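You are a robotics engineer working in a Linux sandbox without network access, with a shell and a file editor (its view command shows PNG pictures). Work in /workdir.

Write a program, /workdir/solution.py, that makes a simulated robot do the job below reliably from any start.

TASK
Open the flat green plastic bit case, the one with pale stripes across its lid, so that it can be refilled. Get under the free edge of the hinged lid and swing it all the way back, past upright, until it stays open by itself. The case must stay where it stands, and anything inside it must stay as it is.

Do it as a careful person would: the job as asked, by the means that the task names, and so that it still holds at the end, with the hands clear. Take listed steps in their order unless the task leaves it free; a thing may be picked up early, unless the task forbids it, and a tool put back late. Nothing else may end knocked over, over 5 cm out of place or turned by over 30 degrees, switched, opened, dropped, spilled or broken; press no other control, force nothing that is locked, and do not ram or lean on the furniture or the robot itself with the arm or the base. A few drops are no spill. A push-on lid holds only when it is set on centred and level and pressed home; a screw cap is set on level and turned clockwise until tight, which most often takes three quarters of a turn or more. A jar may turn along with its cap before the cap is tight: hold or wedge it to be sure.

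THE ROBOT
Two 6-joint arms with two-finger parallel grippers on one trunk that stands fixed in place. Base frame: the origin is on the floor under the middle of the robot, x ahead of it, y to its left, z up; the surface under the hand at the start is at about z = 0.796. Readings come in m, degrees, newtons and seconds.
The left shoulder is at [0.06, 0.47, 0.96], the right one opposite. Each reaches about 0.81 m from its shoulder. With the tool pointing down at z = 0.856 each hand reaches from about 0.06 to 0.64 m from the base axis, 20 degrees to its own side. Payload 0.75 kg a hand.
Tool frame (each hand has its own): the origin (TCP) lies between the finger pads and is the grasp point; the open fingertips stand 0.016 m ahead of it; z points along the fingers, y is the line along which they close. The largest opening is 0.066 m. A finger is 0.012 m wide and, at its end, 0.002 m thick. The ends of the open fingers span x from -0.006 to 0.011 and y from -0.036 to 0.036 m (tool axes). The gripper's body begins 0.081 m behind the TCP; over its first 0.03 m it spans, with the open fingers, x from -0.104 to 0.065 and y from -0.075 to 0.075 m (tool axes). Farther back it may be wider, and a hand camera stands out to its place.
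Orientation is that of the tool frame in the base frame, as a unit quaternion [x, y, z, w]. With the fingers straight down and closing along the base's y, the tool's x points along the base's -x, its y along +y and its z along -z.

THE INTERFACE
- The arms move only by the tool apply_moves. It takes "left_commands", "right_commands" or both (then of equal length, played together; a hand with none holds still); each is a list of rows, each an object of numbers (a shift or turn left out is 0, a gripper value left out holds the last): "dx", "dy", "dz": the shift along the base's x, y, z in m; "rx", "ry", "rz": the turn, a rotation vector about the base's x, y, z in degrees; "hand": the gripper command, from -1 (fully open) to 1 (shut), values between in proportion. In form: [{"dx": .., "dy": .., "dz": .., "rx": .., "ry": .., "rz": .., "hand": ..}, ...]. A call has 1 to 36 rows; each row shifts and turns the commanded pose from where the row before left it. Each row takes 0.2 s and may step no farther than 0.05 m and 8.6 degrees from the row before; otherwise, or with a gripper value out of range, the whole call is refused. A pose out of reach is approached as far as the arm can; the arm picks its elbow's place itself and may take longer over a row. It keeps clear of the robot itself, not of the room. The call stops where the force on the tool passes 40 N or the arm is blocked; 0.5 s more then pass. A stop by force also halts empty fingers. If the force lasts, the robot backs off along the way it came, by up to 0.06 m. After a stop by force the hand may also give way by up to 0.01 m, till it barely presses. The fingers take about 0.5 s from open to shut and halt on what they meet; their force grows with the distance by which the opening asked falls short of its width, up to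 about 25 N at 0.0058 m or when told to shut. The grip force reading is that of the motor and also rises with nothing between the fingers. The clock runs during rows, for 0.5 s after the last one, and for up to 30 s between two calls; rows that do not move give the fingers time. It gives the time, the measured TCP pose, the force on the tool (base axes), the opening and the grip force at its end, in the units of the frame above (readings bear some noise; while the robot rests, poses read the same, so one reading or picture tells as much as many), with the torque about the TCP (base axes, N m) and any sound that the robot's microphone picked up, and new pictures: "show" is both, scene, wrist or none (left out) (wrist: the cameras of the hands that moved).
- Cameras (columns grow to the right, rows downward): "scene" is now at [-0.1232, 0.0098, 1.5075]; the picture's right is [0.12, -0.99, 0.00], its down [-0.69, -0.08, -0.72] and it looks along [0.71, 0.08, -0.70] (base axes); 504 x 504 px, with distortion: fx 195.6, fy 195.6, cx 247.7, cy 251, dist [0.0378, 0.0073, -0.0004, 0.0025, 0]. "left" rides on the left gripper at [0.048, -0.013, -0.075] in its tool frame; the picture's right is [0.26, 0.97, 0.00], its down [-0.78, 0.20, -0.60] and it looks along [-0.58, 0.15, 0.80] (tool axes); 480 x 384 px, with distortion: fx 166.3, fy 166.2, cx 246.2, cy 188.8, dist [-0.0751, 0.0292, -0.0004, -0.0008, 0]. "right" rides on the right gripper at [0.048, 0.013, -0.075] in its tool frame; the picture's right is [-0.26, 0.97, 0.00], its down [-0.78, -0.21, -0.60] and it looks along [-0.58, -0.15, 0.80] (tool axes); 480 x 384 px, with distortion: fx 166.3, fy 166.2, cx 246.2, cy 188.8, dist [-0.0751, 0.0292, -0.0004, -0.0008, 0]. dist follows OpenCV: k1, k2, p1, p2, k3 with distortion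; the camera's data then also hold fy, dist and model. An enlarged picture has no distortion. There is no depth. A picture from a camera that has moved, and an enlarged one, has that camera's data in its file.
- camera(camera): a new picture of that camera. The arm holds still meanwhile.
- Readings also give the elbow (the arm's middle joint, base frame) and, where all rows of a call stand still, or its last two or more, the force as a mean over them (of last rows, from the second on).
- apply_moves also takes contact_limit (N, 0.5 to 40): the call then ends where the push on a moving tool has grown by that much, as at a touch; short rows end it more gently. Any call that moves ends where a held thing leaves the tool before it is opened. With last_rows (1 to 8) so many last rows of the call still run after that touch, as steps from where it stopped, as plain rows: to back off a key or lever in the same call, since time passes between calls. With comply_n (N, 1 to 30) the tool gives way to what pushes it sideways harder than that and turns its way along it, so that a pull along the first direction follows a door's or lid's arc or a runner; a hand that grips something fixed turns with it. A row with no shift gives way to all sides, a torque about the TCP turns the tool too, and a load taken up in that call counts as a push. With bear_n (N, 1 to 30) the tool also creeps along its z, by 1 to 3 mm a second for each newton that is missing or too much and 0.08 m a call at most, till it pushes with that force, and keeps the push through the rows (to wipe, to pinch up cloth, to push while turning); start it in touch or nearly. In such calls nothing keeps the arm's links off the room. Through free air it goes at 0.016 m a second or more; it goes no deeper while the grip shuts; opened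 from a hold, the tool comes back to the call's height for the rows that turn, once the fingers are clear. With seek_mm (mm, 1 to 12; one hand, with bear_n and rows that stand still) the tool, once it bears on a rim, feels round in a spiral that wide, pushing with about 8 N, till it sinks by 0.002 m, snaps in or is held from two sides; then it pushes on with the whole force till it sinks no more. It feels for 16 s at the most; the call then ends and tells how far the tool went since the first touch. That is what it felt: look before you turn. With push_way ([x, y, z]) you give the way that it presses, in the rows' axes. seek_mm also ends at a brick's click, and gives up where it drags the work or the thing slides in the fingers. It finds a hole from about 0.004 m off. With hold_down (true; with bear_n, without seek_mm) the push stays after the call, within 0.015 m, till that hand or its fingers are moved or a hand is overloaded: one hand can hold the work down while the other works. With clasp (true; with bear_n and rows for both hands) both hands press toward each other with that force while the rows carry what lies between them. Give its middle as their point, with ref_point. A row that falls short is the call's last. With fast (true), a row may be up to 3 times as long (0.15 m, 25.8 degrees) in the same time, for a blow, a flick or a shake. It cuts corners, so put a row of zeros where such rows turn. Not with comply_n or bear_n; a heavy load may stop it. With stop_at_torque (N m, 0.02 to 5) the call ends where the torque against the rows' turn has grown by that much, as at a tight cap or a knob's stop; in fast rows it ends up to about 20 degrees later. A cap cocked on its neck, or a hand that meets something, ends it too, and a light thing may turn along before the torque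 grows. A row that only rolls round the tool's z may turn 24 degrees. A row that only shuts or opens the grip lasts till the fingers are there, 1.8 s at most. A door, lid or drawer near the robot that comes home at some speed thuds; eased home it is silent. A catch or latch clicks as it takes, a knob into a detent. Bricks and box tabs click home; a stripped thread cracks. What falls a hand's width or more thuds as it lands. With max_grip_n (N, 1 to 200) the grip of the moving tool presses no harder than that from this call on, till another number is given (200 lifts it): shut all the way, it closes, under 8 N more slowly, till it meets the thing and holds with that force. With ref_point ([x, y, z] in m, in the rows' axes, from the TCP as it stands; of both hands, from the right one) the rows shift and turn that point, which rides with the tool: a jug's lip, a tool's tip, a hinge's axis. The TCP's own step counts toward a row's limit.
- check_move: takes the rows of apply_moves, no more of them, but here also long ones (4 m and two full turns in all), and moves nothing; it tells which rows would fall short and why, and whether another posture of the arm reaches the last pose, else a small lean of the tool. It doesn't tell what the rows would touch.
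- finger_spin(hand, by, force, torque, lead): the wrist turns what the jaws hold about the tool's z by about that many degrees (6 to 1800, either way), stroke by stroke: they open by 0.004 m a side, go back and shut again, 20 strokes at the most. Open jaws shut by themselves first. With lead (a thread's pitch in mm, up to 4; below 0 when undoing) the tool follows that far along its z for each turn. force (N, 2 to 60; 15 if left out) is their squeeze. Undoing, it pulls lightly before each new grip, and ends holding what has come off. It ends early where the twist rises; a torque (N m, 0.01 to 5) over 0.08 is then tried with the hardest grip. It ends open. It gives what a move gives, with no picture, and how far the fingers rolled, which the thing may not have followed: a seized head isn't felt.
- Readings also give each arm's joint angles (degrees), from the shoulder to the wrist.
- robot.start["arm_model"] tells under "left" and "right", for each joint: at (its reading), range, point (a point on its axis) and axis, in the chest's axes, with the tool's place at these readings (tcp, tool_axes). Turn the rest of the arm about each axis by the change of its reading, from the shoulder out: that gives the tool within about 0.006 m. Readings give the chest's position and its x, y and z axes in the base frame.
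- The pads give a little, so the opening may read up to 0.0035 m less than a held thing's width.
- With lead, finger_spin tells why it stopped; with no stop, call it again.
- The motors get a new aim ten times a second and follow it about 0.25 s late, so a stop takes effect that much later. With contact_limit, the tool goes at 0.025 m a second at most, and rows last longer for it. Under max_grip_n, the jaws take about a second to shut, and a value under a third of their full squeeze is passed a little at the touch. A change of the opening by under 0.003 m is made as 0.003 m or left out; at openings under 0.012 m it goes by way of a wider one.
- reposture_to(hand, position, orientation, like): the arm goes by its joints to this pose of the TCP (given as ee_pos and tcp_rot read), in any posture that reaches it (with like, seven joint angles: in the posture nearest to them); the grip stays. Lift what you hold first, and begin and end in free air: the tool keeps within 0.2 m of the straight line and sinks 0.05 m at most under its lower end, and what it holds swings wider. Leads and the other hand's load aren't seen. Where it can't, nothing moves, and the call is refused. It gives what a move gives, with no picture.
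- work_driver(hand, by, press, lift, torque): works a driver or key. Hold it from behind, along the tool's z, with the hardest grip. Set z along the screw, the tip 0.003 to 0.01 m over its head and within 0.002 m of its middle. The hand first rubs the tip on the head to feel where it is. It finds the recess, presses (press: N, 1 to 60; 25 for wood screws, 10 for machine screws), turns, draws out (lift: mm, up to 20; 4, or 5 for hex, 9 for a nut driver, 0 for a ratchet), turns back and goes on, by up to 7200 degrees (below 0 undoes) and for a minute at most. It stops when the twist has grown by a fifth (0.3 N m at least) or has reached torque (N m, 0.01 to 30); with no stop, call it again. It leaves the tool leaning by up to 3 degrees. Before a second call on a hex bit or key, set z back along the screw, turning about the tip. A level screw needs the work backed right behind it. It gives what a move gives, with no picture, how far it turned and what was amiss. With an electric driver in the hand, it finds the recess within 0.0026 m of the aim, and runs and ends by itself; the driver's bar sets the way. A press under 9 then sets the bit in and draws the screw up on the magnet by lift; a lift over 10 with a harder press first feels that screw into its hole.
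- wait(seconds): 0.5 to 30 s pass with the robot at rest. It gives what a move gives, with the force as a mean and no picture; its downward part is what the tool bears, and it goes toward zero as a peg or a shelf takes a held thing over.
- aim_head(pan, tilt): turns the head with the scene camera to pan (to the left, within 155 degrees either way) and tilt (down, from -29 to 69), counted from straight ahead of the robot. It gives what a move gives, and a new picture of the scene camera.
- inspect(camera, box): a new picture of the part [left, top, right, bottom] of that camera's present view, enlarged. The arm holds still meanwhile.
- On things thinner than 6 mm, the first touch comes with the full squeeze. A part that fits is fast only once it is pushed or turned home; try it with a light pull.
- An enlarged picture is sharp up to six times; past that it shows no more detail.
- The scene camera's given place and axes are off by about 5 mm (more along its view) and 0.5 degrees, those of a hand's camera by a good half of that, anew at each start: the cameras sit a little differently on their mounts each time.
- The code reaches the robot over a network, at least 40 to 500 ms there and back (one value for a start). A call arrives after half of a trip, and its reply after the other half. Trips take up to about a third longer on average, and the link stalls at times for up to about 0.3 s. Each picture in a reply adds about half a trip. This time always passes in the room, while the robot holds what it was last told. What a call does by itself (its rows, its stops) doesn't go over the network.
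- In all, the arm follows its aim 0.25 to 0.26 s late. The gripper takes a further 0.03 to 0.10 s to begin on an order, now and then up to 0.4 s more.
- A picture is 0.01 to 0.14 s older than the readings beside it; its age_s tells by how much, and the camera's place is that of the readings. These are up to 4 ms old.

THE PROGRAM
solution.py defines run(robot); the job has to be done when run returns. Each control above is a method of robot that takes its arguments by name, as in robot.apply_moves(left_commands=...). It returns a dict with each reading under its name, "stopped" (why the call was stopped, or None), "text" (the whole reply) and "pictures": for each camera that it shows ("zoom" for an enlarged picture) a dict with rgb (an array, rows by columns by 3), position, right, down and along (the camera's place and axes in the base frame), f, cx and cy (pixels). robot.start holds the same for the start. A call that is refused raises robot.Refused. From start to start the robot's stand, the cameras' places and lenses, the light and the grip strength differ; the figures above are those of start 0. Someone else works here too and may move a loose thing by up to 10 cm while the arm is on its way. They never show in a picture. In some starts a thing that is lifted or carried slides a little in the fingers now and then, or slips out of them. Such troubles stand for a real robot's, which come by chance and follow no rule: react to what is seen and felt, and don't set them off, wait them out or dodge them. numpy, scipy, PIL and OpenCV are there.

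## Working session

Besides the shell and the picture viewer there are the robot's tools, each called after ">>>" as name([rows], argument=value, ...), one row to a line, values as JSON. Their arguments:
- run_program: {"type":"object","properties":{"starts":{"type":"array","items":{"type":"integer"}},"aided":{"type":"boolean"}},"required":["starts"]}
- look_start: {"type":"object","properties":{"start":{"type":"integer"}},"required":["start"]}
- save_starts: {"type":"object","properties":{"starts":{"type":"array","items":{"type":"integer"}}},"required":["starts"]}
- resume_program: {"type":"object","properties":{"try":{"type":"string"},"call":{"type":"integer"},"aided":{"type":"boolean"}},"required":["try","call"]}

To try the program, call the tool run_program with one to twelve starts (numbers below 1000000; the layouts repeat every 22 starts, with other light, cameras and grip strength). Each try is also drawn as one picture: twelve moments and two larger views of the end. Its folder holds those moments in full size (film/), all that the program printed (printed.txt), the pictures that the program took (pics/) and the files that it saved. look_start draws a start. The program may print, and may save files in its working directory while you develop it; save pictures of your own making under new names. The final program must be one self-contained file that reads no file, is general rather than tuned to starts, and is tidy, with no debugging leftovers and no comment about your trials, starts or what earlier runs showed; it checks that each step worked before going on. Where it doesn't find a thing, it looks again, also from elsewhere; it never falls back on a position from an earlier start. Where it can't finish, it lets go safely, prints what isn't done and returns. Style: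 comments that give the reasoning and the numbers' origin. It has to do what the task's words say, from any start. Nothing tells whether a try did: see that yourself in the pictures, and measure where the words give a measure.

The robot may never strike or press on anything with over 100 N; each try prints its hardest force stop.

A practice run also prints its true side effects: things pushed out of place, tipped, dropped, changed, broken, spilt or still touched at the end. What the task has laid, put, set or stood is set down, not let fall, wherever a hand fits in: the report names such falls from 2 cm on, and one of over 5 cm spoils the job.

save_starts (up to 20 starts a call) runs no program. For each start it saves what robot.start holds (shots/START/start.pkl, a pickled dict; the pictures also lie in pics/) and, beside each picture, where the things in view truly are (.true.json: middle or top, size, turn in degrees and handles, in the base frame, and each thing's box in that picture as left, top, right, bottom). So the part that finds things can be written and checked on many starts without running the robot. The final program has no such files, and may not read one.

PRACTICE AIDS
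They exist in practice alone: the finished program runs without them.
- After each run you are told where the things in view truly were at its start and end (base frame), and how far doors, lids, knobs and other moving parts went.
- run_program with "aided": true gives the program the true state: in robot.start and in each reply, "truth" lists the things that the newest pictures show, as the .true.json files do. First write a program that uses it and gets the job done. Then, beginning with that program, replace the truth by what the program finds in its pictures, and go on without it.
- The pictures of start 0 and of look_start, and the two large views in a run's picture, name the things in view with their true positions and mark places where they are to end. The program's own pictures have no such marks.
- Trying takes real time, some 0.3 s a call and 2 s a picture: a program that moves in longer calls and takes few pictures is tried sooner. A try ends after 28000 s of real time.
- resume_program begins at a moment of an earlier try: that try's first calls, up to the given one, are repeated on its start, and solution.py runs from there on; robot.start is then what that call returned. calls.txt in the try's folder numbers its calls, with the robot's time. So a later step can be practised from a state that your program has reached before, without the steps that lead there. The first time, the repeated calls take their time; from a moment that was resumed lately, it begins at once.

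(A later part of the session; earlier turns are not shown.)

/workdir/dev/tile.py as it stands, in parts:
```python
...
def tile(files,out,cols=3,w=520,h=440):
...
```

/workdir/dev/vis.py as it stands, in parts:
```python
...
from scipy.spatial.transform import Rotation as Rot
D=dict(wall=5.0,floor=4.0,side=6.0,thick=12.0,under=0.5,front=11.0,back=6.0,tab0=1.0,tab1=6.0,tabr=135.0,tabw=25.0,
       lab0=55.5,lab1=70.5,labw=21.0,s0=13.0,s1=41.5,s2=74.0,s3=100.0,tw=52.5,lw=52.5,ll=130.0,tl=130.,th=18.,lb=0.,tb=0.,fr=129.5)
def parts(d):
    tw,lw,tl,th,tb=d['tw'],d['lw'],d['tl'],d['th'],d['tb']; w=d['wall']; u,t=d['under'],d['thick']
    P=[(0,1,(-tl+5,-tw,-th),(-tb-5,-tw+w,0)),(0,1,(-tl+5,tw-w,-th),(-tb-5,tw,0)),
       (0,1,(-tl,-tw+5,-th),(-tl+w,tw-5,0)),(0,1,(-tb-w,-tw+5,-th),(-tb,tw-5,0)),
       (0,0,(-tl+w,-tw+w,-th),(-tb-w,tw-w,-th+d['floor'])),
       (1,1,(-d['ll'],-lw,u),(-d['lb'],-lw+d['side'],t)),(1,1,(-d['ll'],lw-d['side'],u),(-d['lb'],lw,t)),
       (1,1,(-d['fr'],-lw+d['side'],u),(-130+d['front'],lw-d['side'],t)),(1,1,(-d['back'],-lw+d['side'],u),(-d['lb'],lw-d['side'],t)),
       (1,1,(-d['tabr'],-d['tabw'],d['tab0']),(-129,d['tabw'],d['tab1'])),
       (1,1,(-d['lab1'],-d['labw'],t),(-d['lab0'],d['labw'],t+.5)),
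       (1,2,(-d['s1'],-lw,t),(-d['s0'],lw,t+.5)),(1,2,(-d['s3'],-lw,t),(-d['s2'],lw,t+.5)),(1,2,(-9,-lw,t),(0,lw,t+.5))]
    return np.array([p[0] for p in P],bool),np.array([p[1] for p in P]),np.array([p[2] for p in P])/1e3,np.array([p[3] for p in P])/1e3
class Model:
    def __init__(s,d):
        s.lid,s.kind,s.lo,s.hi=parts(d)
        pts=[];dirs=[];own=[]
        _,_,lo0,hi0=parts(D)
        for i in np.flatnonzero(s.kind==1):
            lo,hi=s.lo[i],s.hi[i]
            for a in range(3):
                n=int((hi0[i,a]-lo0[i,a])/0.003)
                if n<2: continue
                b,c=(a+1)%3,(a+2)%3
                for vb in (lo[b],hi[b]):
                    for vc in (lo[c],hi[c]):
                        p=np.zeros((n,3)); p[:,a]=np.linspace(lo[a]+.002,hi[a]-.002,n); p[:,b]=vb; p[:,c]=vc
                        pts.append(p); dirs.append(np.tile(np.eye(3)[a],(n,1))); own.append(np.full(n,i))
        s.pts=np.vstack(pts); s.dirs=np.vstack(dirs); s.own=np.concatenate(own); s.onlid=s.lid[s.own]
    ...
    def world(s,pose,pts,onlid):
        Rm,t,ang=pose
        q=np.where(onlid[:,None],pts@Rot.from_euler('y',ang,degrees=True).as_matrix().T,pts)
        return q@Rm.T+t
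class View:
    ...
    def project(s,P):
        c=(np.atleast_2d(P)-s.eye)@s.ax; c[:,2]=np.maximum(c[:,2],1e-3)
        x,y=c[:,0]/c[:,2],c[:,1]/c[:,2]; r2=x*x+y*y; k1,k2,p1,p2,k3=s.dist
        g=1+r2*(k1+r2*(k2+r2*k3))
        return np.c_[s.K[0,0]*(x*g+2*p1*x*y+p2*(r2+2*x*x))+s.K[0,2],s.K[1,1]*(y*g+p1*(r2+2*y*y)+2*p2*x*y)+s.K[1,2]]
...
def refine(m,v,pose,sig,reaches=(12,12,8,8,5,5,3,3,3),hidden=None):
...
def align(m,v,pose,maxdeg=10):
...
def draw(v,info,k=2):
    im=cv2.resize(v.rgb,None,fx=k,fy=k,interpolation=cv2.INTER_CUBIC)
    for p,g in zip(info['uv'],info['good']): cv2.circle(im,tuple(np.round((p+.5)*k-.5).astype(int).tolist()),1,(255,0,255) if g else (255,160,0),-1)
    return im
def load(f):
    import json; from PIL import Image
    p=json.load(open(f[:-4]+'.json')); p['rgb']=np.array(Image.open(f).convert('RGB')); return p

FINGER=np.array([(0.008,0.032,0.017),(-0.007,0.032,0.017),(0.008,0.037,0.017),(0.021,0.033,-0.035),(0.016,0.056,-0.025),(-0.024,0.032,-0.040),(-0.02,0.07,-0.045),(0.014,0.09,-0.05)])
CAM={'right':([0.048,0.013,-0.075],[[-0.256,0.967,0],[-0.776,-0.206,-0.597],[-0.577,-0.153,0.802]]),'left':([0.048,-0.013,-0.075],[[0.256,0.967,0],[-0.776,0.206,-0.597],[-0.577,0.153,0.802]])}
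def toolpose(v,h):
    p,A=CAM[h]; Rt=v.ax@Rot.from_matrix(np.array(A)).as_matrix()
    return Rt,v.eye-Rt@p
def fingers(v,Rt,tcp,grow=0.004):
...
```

View /workdir/dev/a.png

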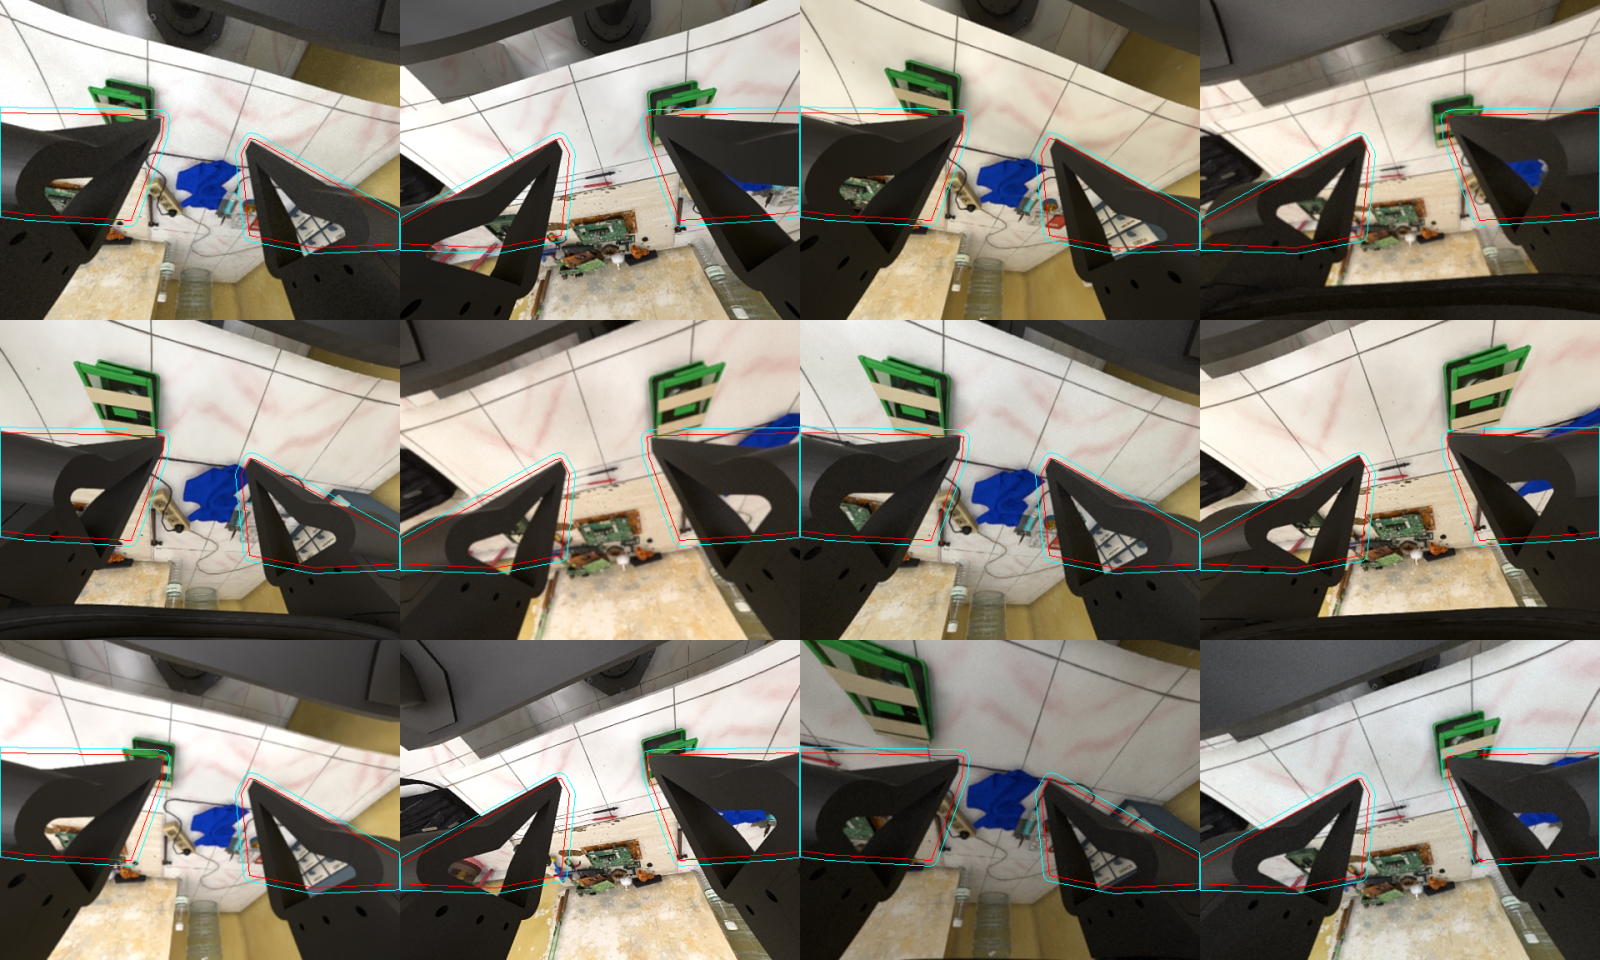

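```bash
cd /workdir; sed -i 's/(0.014,0.09,-0.05)\])/(0.014,0.09,-0.05),(-0.045,0.035,-0.085)])/' dev/vis.py
cat > dev/t4.py <<'E'
import sys; sys.path.insert(0,'dev')
import vis
from vis import *; from tile import tile; import time,glob,re,pickle
L=[(f'runs/004_start0/pics/{n}_zoom.png',21.3,h) for n,h in zip('001 002 003 066 068 070 072 074 076 078 080'.split(),['scene','left']+['right']*9)]
L+=[(f'runs/005_start0/pics/{n}_zoom.png',a,'left') for n,a in (('006',21.3),('021',51.2),('026',70.9),('030',82.0),('039',91.5))]
L+=[(f'runs/006_start0/pics/{n}_right.png',a,'right') for n,a in (('002',21.3),('003',21.3),('005',21.3),('008',21.3),('009',21.3),('013',34.3),('014',41.7),('016',49.4),('017',57.5),('018',66.3),('019',73.9),('021',80.1),('022',86.5),('027',94.9),('030',97.1),('032',99.0),('044',100),('045',100))]
L+=[('runs/006_start0/pics/047_zoom.png',100,'scene'),('runs/006_start0/pics/033_zoom.png',99.1,'left')]
d=dict(D); m=Model(d); S=[]
for f,a,h in L:
    v=View(load(f)); hid=None if h=='scene' else fingers(v,*toolpose(v,h))
    pose=(np.eye(3),np.array([0.465+0.013*(a==100),0,0.814]),a)
    pose=align(m,v,pose)
    pose,info=refine(m,v,pose,[15,15,15,5,5,5,.01],reaches=(20,20,20,12,12,8,8,5,5),hidden=hid)
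    S.append([f,v,hid,pose,a])
keys=[k for k in d if k not in('tw','s0','s1','s2','s3','tl')]
for it,reach in enumerate([8,8,8,6,6,5,5,4,4,3,3,3]):
    m=Model(d); ms=[Model({**d,k:d[k]+0.1}) for k in keys]
    A=np.eye(len(keys))/2**2; b=np.array([D[k]-d[k] for k in keys])/2**2
    for s in S:
        f,v,hid,pose,a=s
        pose,info=refine(m,v,pose,[15,15,15,5,5,5,.01],reaches=(reach,reach),hidden=hid); s[3]=pose
        idx=info['idx']; base=v.project(m.world(pose,m.pts[idx],m.onlid[idx]))
        Jd=np.stack([((v.project(q.world(pose,q.pts[idx],q.onlid[idx]))-base)*info['n']).sum(1)/0.1 for q in ms],1)
        Jp=info['J'][:,:6]; w=info['ok']/(1+(info['res']/(reach/3))**2)
        Jd=Jd-Jp@np.linalg.solve(Jp.T@(w[:,None]*Jp),Jp.T@(w[:,None]*Jd))
        A+=Jd.T@(w[:,None]*Jd); b+=Jd.T@(w*info['res'])
    x=np.linalg.solve(A,b)
    for k,dx in zip(keys,x): d[k]+=dx
print({k:round(float(x),1) for k,x in d.items()})
m=Model(d); ims=[]
for f,v,hid,pose,a in S:
    pose,info=refine(m,v,pose,[15,15,15,5,5,5,5],hidden=hid)
    print(f[5:8],f[-13:-4],(pose[1]*1e3).round(1),Rot.from_matrix(pose[0]).as_rotvec(degrees=True).round(1),a,round(pose[2]-a,1),np.array(info['tray']),np.array(info['lid']),info['sd'][6].round(1),info['rms'].round(2))
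    im=draw(v,info); lo=np.maximum(info['uv'].min(0)*2-30,0).astype(int); hi=(info['uv'].max(0)*2+30).astype(int)
    ims.append(im[lo[1]:hi[1],lo[0]:hi[0]])
tile([ims[i] for i in (0,1,3,5,8,10,15,20,24,30,32,34)],'dev/a.png',4,420,400)
E
python3 dev/t4.py
```

```text
{'wall': 2.0, 'floor': 4.0, 'side': 5.0, 'thick': 9.6, 'under': 1.4, 'front': 8.7, 'back': 6.1, 'tab0': -1.5, 'tab1': 5.4, 'tabr': 134.3, 'tabw': 24.9, 'lab0': 58.6, 'lab1': 73.4, 'labw': 20.9, 's0': 13.0, 's1': 41.5, 's2': 74.0, 's3': 100.0, 'tw': 52.5, 'lw': 52.5, 'll': 130.3, 'tl': 130.0, 'th': 15.6, 'lb': 1.5, 'tb': 1.2, 'fr': 130.4}
004 /001_zoom [469.1 -13.3 816.2] [-0.1 -1.1 -0.2] 21.3 0.1 [ 96 112] [142 167] 0.3 0.39
004 /002_zoom [483.    6.2 811.7] [ 0.6 -1.4  2.4] 21.3 -0.5 [ 91 119] [81 95] 0.5 0.51
004 /003_zoom [483.4 -15.5 816.8] [-3.3 -3.7 -1. ] 21.3 0.2 [ 70 114] [66 83] 0.6 0.37
004 /066_zoom [474.9  -5.3 828.8] [-3.  -4.2 -0.2] 21.3 -0.1 [67 72] [82 92] 0.6 0.39
004 /068_zoom [468.8   5.6 832.8] [-1.5 -4.4  0.7] 21.3 0.1 [82 95] [44 52] 0.3 0.4
004 /070_zoom [462.2  17.6 835.1] [ 0.2 -3.7  1.8] 21.3 0.2 [131 160] [ 41 104] 0.1 0.44
004 /072_zoom [475.6  -7.6 828.6] [-2.9 -3.9 -0.6] 21.3 -0.1 [74 79] [ 99 111] 0.7 0.41
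004 /074_zoom [473.4 -13.1 813.8] [-3.7 -3.5 -0.5] 21.3 -0.8 [84 92] [ 83 118] 0.7 0.47
004 /076_zoom [453.3  -3.3 808.8] [-2.4 -0.8  1.8] 21.3 -0.4 [ 85 105] [66 78] 0.4 0.51
004 /078_zoom [475.  -14.7 815.6] [-3.8 -2.2 -0.4] 21.3 -1.2 [ 91 104] [ 90 120] 0.7 0.51
004 /080_zoom [470.5 -13.2 814.4] [-4.6 -1.3 -1.8] 21.3 -1.0 [24 25] [132 177] 1.0 0.5
005 /006_zoom [469.    5.6 804.8] [1.8 0.3 1.8] 21.3 -0.3 [115 139] [152 190] 0.3 0.39
005 /021_zoom [469.    5.2 804.6] [2.1 0.3 1.6] 51.2 -0.5 [138 171] [72 90] 0.5 0.38
005 /026_zoom [468.9   4.8 804.5] [ 2.  -0.   1.9] 70.9 0.1 [171 210] [171 230] 0.3 0.41
005 /030_zoom [468.8   5.5 805.1] [ 2.2 -0.1  1.8] 82.0 -0.2 [170 210] [209 269] 0.4 0.43
005 /039_zoom [469.    5.3 805.3] [ 2.2 -0.2  1.6] 91.5 0.0 [157 210] [212 258] 0.4 0.41
006 002_right [474.5   4.  832.7] [-2.  -4.3  0.2] 21.3 -0.6 [101 111] [104 110] 0.6 0.44
006 003_right [467.4  11.9 837.3] [-0.6 -5.1  1. ] 21.3 -0.2 [120 129] [38 56] 0.4 0.3
006 005_right [459.4  20.9 835. ] [ 0.7 -4.5  2.1] 21.3 0.2 [110 133] [ 95 174] 0.2 0.45
006 008_right [458.3  20.8 833.2] [ 0.6 -4.   2.2] 21.3 0.0 [111 130] [ 78 155] 0.2 0.43
006 009_right [457.2  19.5 830.9] [ 0.5 -3.6  2.1] 21.3 -0.0 [110 129] [ 64 145] 0.2 0.39
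006 013_right [459.9  17.8 830.5] [ 0.2 -4.   2. ] 34.3 0.2 [123 143] [ 65 130] 0.2 0.37
006 014_right [461.6  16.5 830.1] [ 0.  -3.7  2. ] 41.7 0.0 [ 80 125] [138 203] 0.2 0.55
006 016_right [463.1  13.1 828.4] [-0.3 -3.2  1.7] 49.4 0.2 [ 91 111] [181 214] 0.4 0.6
006 017_right [465.5  10.  827.8] [-0.8 -3.2  1.1] 57.5 -0.2 [ 87 103] [211 228] 0.5 0.55
006 018_right [466.6   6.1 826.6] [-1.6 -2.9  0.6] 66.3 -0.5 [77 94] [226 243] 0.8 0.51
006 019_right [468.    3.3 824.7] [-1.5 -2.8  0.2] 73.9 -0.6 [69 88] [239 256] 1.1 0.48
006 021_right [467.4   1.3 822.4] [-2.1 -2.6 -0.2] 80.1 -0.4 [53 86] [226 244] 1.2 0.45
006 022_right [467.8   0.9 821.7] [-2.3 -2.5 -0.4] 86.5 -0.8 [33 76] [210 248] 1.5 0.48
006 027_right [4.668e+02 7.000e-01 8.212e+02] [-2.3 -2.8 -0.5] 94.9 -0.5 [37 64] [245 255] 2.2 0.5
006 030_right [467.    1.  820.9] [-2.5 -2.6 -0.7] 97.1 -0.7 [29 62] [231 256] 2.3 0.54
006 032_right [466.9   1.  820.4] [-2.5 -2.7 -0.6] 99.0 -0.6 [21 59] [228 257] 2.6 0.55
006 044_right [ 4.817e+02 -3.000e-01  8.312e+02] [-1.6 -4.  -0.2] 100 -1.5 [156 174] [282 285] 0.8 0.37
006 045_right [491.7 -15.4 820. ] [-3.8 -2.8 -0.8] 100 0.0 [130 145] [0 0] 5.0 0.19
006 /047_zoom [481.8 -15.4 815.4] [-0.3 -0.8 -0.3] 100 -0.2 [156 221] [269 334] 0.4 0.4
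006 /033_zoom [468.6   5.3 805.1] [ 2.3 -0.1  2.1] 99.1 -0.4 [162 210] [140 227] 0.5 0.38
```

View /workdir/dev/a.png

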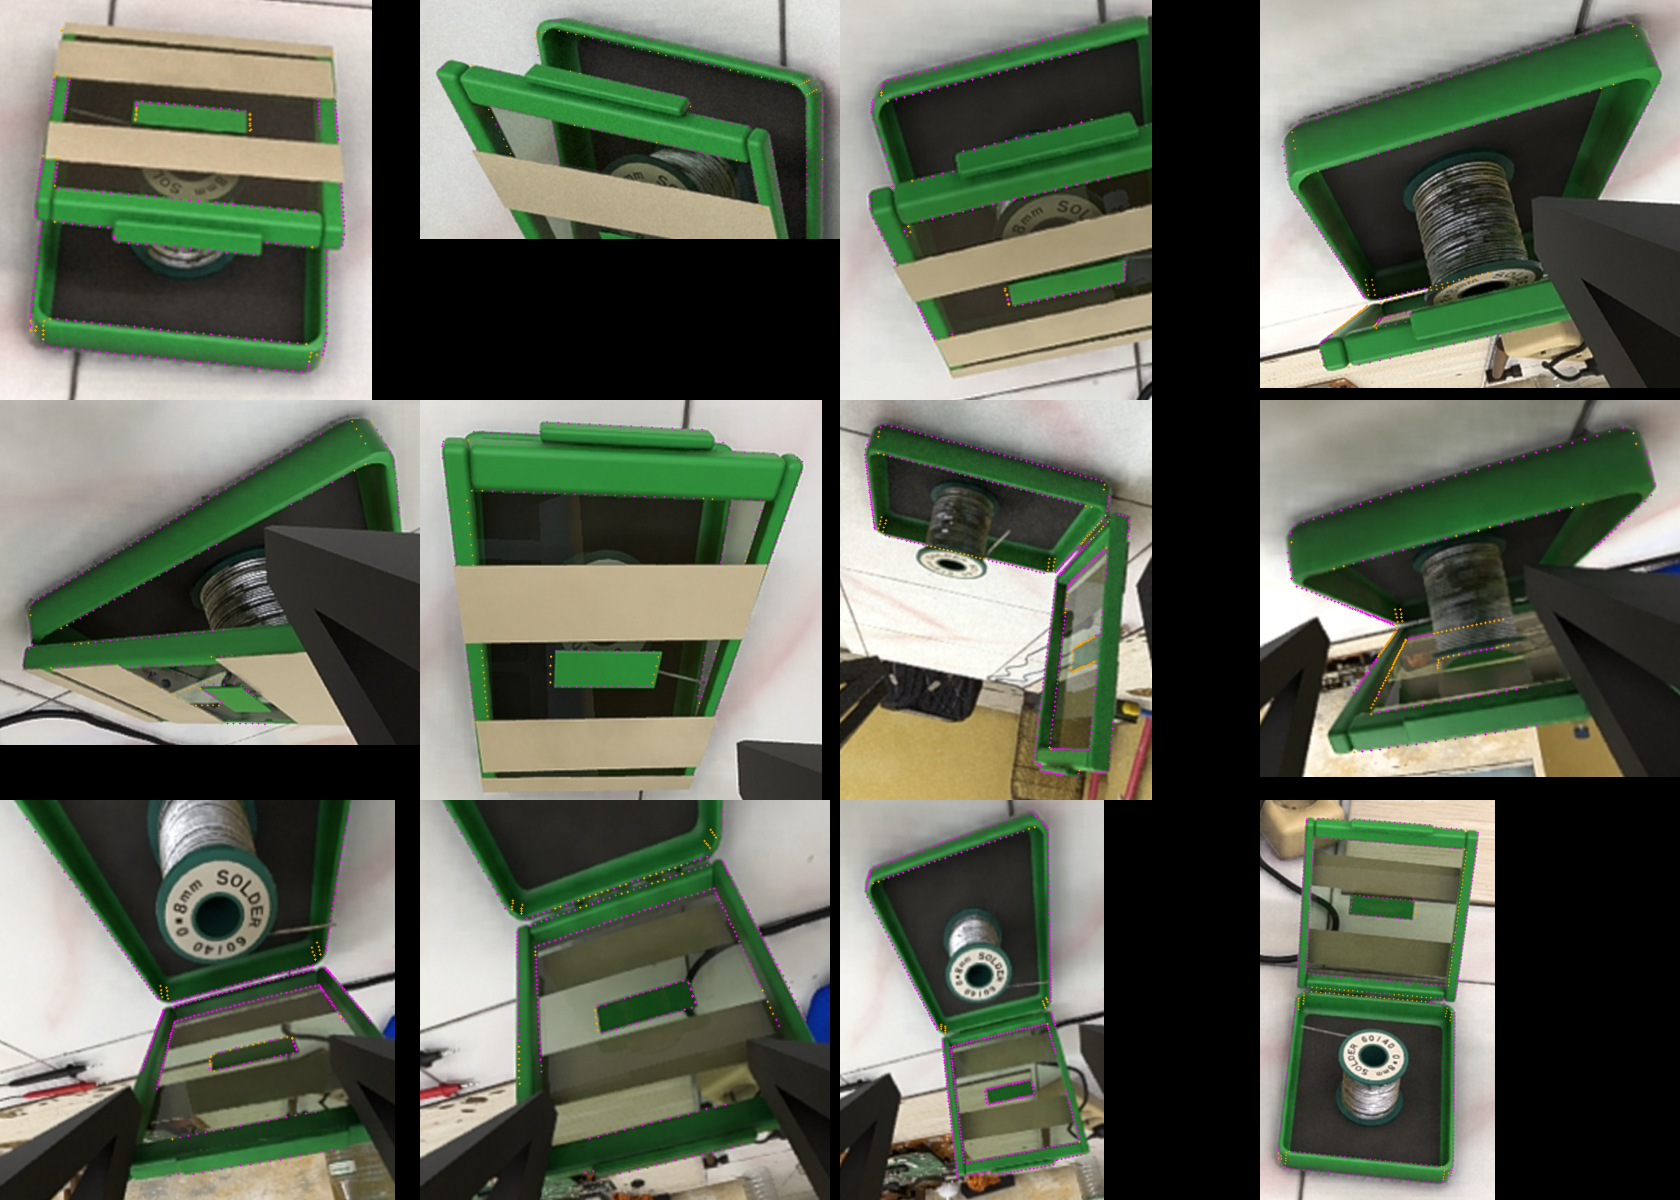

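```bash
cd /workdir; head -4 runs/004_start0/printed.txt | cut -c1-200; python3 - <<'E'
s=open('dev/vis.py').read()
s=s.replace("(-tl+5,-tw,-th),(-tb-5,-tw+w,0)","(-tl,-tw,-th),(-tb,-tw+w,0)").replace("(-tl+5,tw-w,-th),(-tb-5,tw,0)","(-tl,tw-w,-th),(-tb,tw,0)")
s=s.replace("(-tl,-tw+5,-th),(-tl+w,tw-5,0)","(-tl,-tw,-th),(-tl+w,tw,0)").replace("(-tb-w,-tw+5,-th),(-tb,tw-5,0)","(-tb-w,-tw,-th),(-tb,tw,0)")
s=s.replace("(-d['lab1'],-d['labw'],t),(-d['lab0'],d['labw'],t+.5)","(-d['lab1'],-d['laby0'],t),(-d['lab0'],d['laby1'],t+.5)")
s=s.replace("labw=21.0","laby0=20.,laby1=22.,tt=0.")
s=s.replace("-tw+w,0)","-tw+w,d['tt'])").replace("tw,0)","tw,d['tt'])")
s=s.replace("n=int((hi0[i,a]-lo0[i,a])/0.003)\n                if n<2: continue","e=0.002 if s.lid[i] else 0.009\n                n=int((hi0[i,a]-lo0[i,a]-2*e)/0.003)\n                if n<2: continue").replace("lo[a]+.002,hi[a]-.002","lo[a]+e,hi[a]-e")
s=s.replace("wall=5.0,floor=4.0,side=6.0,thick=12.0,under=0.5,front=11.0,back=6.0,tab0=1.0,tab1=6.0,tabr=135.0","wall=2.5,floor=4.0,side=5.0,thick=10.0,under=1.2,front=9.0,back=6.0,tab0=-1.0,tab1=5.5,tabr=134.5").replace("lab0=55.5,lab1=70.5","lab0=58.,lab1=73.").replace("s0=13.0,s1=41.5,s2=74.0,s3=100.0","s0=15.0,s1=44.,s2=76.5,s3=102.0").replace("th=18.,lb=0.,tb=0.","th=16.5,lb=1.,tb=1.")
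open('dev/vis.py','w').write(s)
s=open('dev/t4.py').read()
s=s.replace("('tw','s0','s1','s2','s3','tl')","('tw','s0','s1','s2','s3')").replace(",('045',100)","").replace("tile([ims[i] for i in (0,1,3,5,8,10,15,20,24,30,32,34)]","tile([ims[i] for i in (0,10,15,33)]")
s=s.replace("    print(f[5:8],f[-13:-4],(pose[1]*1e3).round(1),Rot.from_matrix(pose[0]).as_rotvec(degrees=True).round(1),a,round(pose[2]-a,1),np.array(info['tray']),np.array(info['lid']),info['sd'][6].round(1),info['rms'].round(2))","    print(f'{f[5:8]}{f[-12:-4]} {a} {pose[2]-a:+.1f} {info[\"good\"].mean():.2f}',end=' | ')")
open('dev/t4.py','w').write(s)
E
python3 dev/t4.py
```

```text
6.03 times; it has an f, cx and cy of its own
{'position': array([-0.1232,  0.0098,  1.5075]), 'right': array([ 0.1156, -0.9933,  0.    ]), 'down': array([-0.6939, -0.0808, -0.7156]), 'along': array([ 0.7108,  0.0827, -0.6986]), 'f': 1178.5, 'cx'
{'position': array([0.2671, 0.1513, 1.1453]), 'right': array([-0.2536,  0.9673,  0.0073]), 'down': array([0.7789, 0.1997, 0.5945]), 'along': array([ 0.5735,  0.1564, -0.8041]), 'f': 627.0, 'cx': 628.3
{'position': array([ 0.2734, -0.1363,  1.1224]), 'right': array([ 0.2536,  0.9672, -0.0089]), 'down': array([ 0.7803, -0.1991,  0.5929]), 'along': array([ 0.5717, -0.1574, -0.8053]), 'f': 623.5, 'cx':
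{'wall': 2.0, 'floor': 4.0, 'side': 4.9, 'thick': 9.1, 'under': 0.9, 'front': 9.6, 'back': 5.7, 'tab0': -2.1, 'tab1': 5.0, 'tabr': 133.3, 'tabw': 25.0, 'lab0': 58.0, 'lab1': 72.9, 'laby0': 19.1, 'laby1': 21.8, 'tt': -0.9, 's0': 15.0, 's1': 44.0, 's2': 76.5, 's3': 102.0, 'tw': 52.5, 'lw': 52.3, 'll': 130.0, 'tl': 129.5, 'th': 16.5, 'lb': 1.5, 'tb': 1.3, 'fr': 129.4}
004001_zoom 21.3 -0.1 0.96 | 004002_zoom 21.3 -0.2 0.89 | 004003_zoom 21.3 +0.3 0.77 | 004066_zoom 21.3 +0.3 0.95 | 004068_zoom 21.3 +0.7 0.89 | 004070_zoom 21.3 +0.6 0.58 | 004072_zoom 21.3 +0.3 0.93 | 004074_zoom 21.3 -0.3 0.82 | 004076_zoom 21.3 -0.7 0.85 | 004078_zoom 21.3 -0.2 0.82 | 004080_zoom 21.3 -0.8 0.88 | 005006_zoom 21.3 -0.2 0.84 | 005021_zoom 51.2 -0.0 0.84 | 005026_zoom 70.9 +0.0 0.81 | 005030_zoom 82.0 -0.2 0.82 | 005039_zoom 91.5 +0.1 0.84 | 00602_right 21.3 -0.5 0.92 | 00603_right 21.3 -0.2 0.93 | 00605_right 21.3 +0.1 0.71 | 00608_right 21.3 -0.1 0.67 | 00609_right 21.3 -0.1 0.65 | 00613_right 34.3 +0.2 0.60 | 00614_right 41.7 +0.1 0.71 | 00616_right 49.4 +0.2 0.91 | 00617_right 57.5 -0.1 0.96 | 00618_right 66.3 -0.1 0.97 | 00619_right 73.9 -0.3 0.97 | 00621_right 80.1 +0.1 0.90 | 00622_right 86.5 -0.1 0.81 | 00627_right 94.9 +0.1 0.93 | 00630_right 97.1 +0.2 0.87 | 00632_right 99.0 -0.0 0.86 | 00644_right 100 -0.8 0.87 | 006047_zoom 100 +0.0 0.81 | 006033_zoom 99.1 -0.1 0.75 | 
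```

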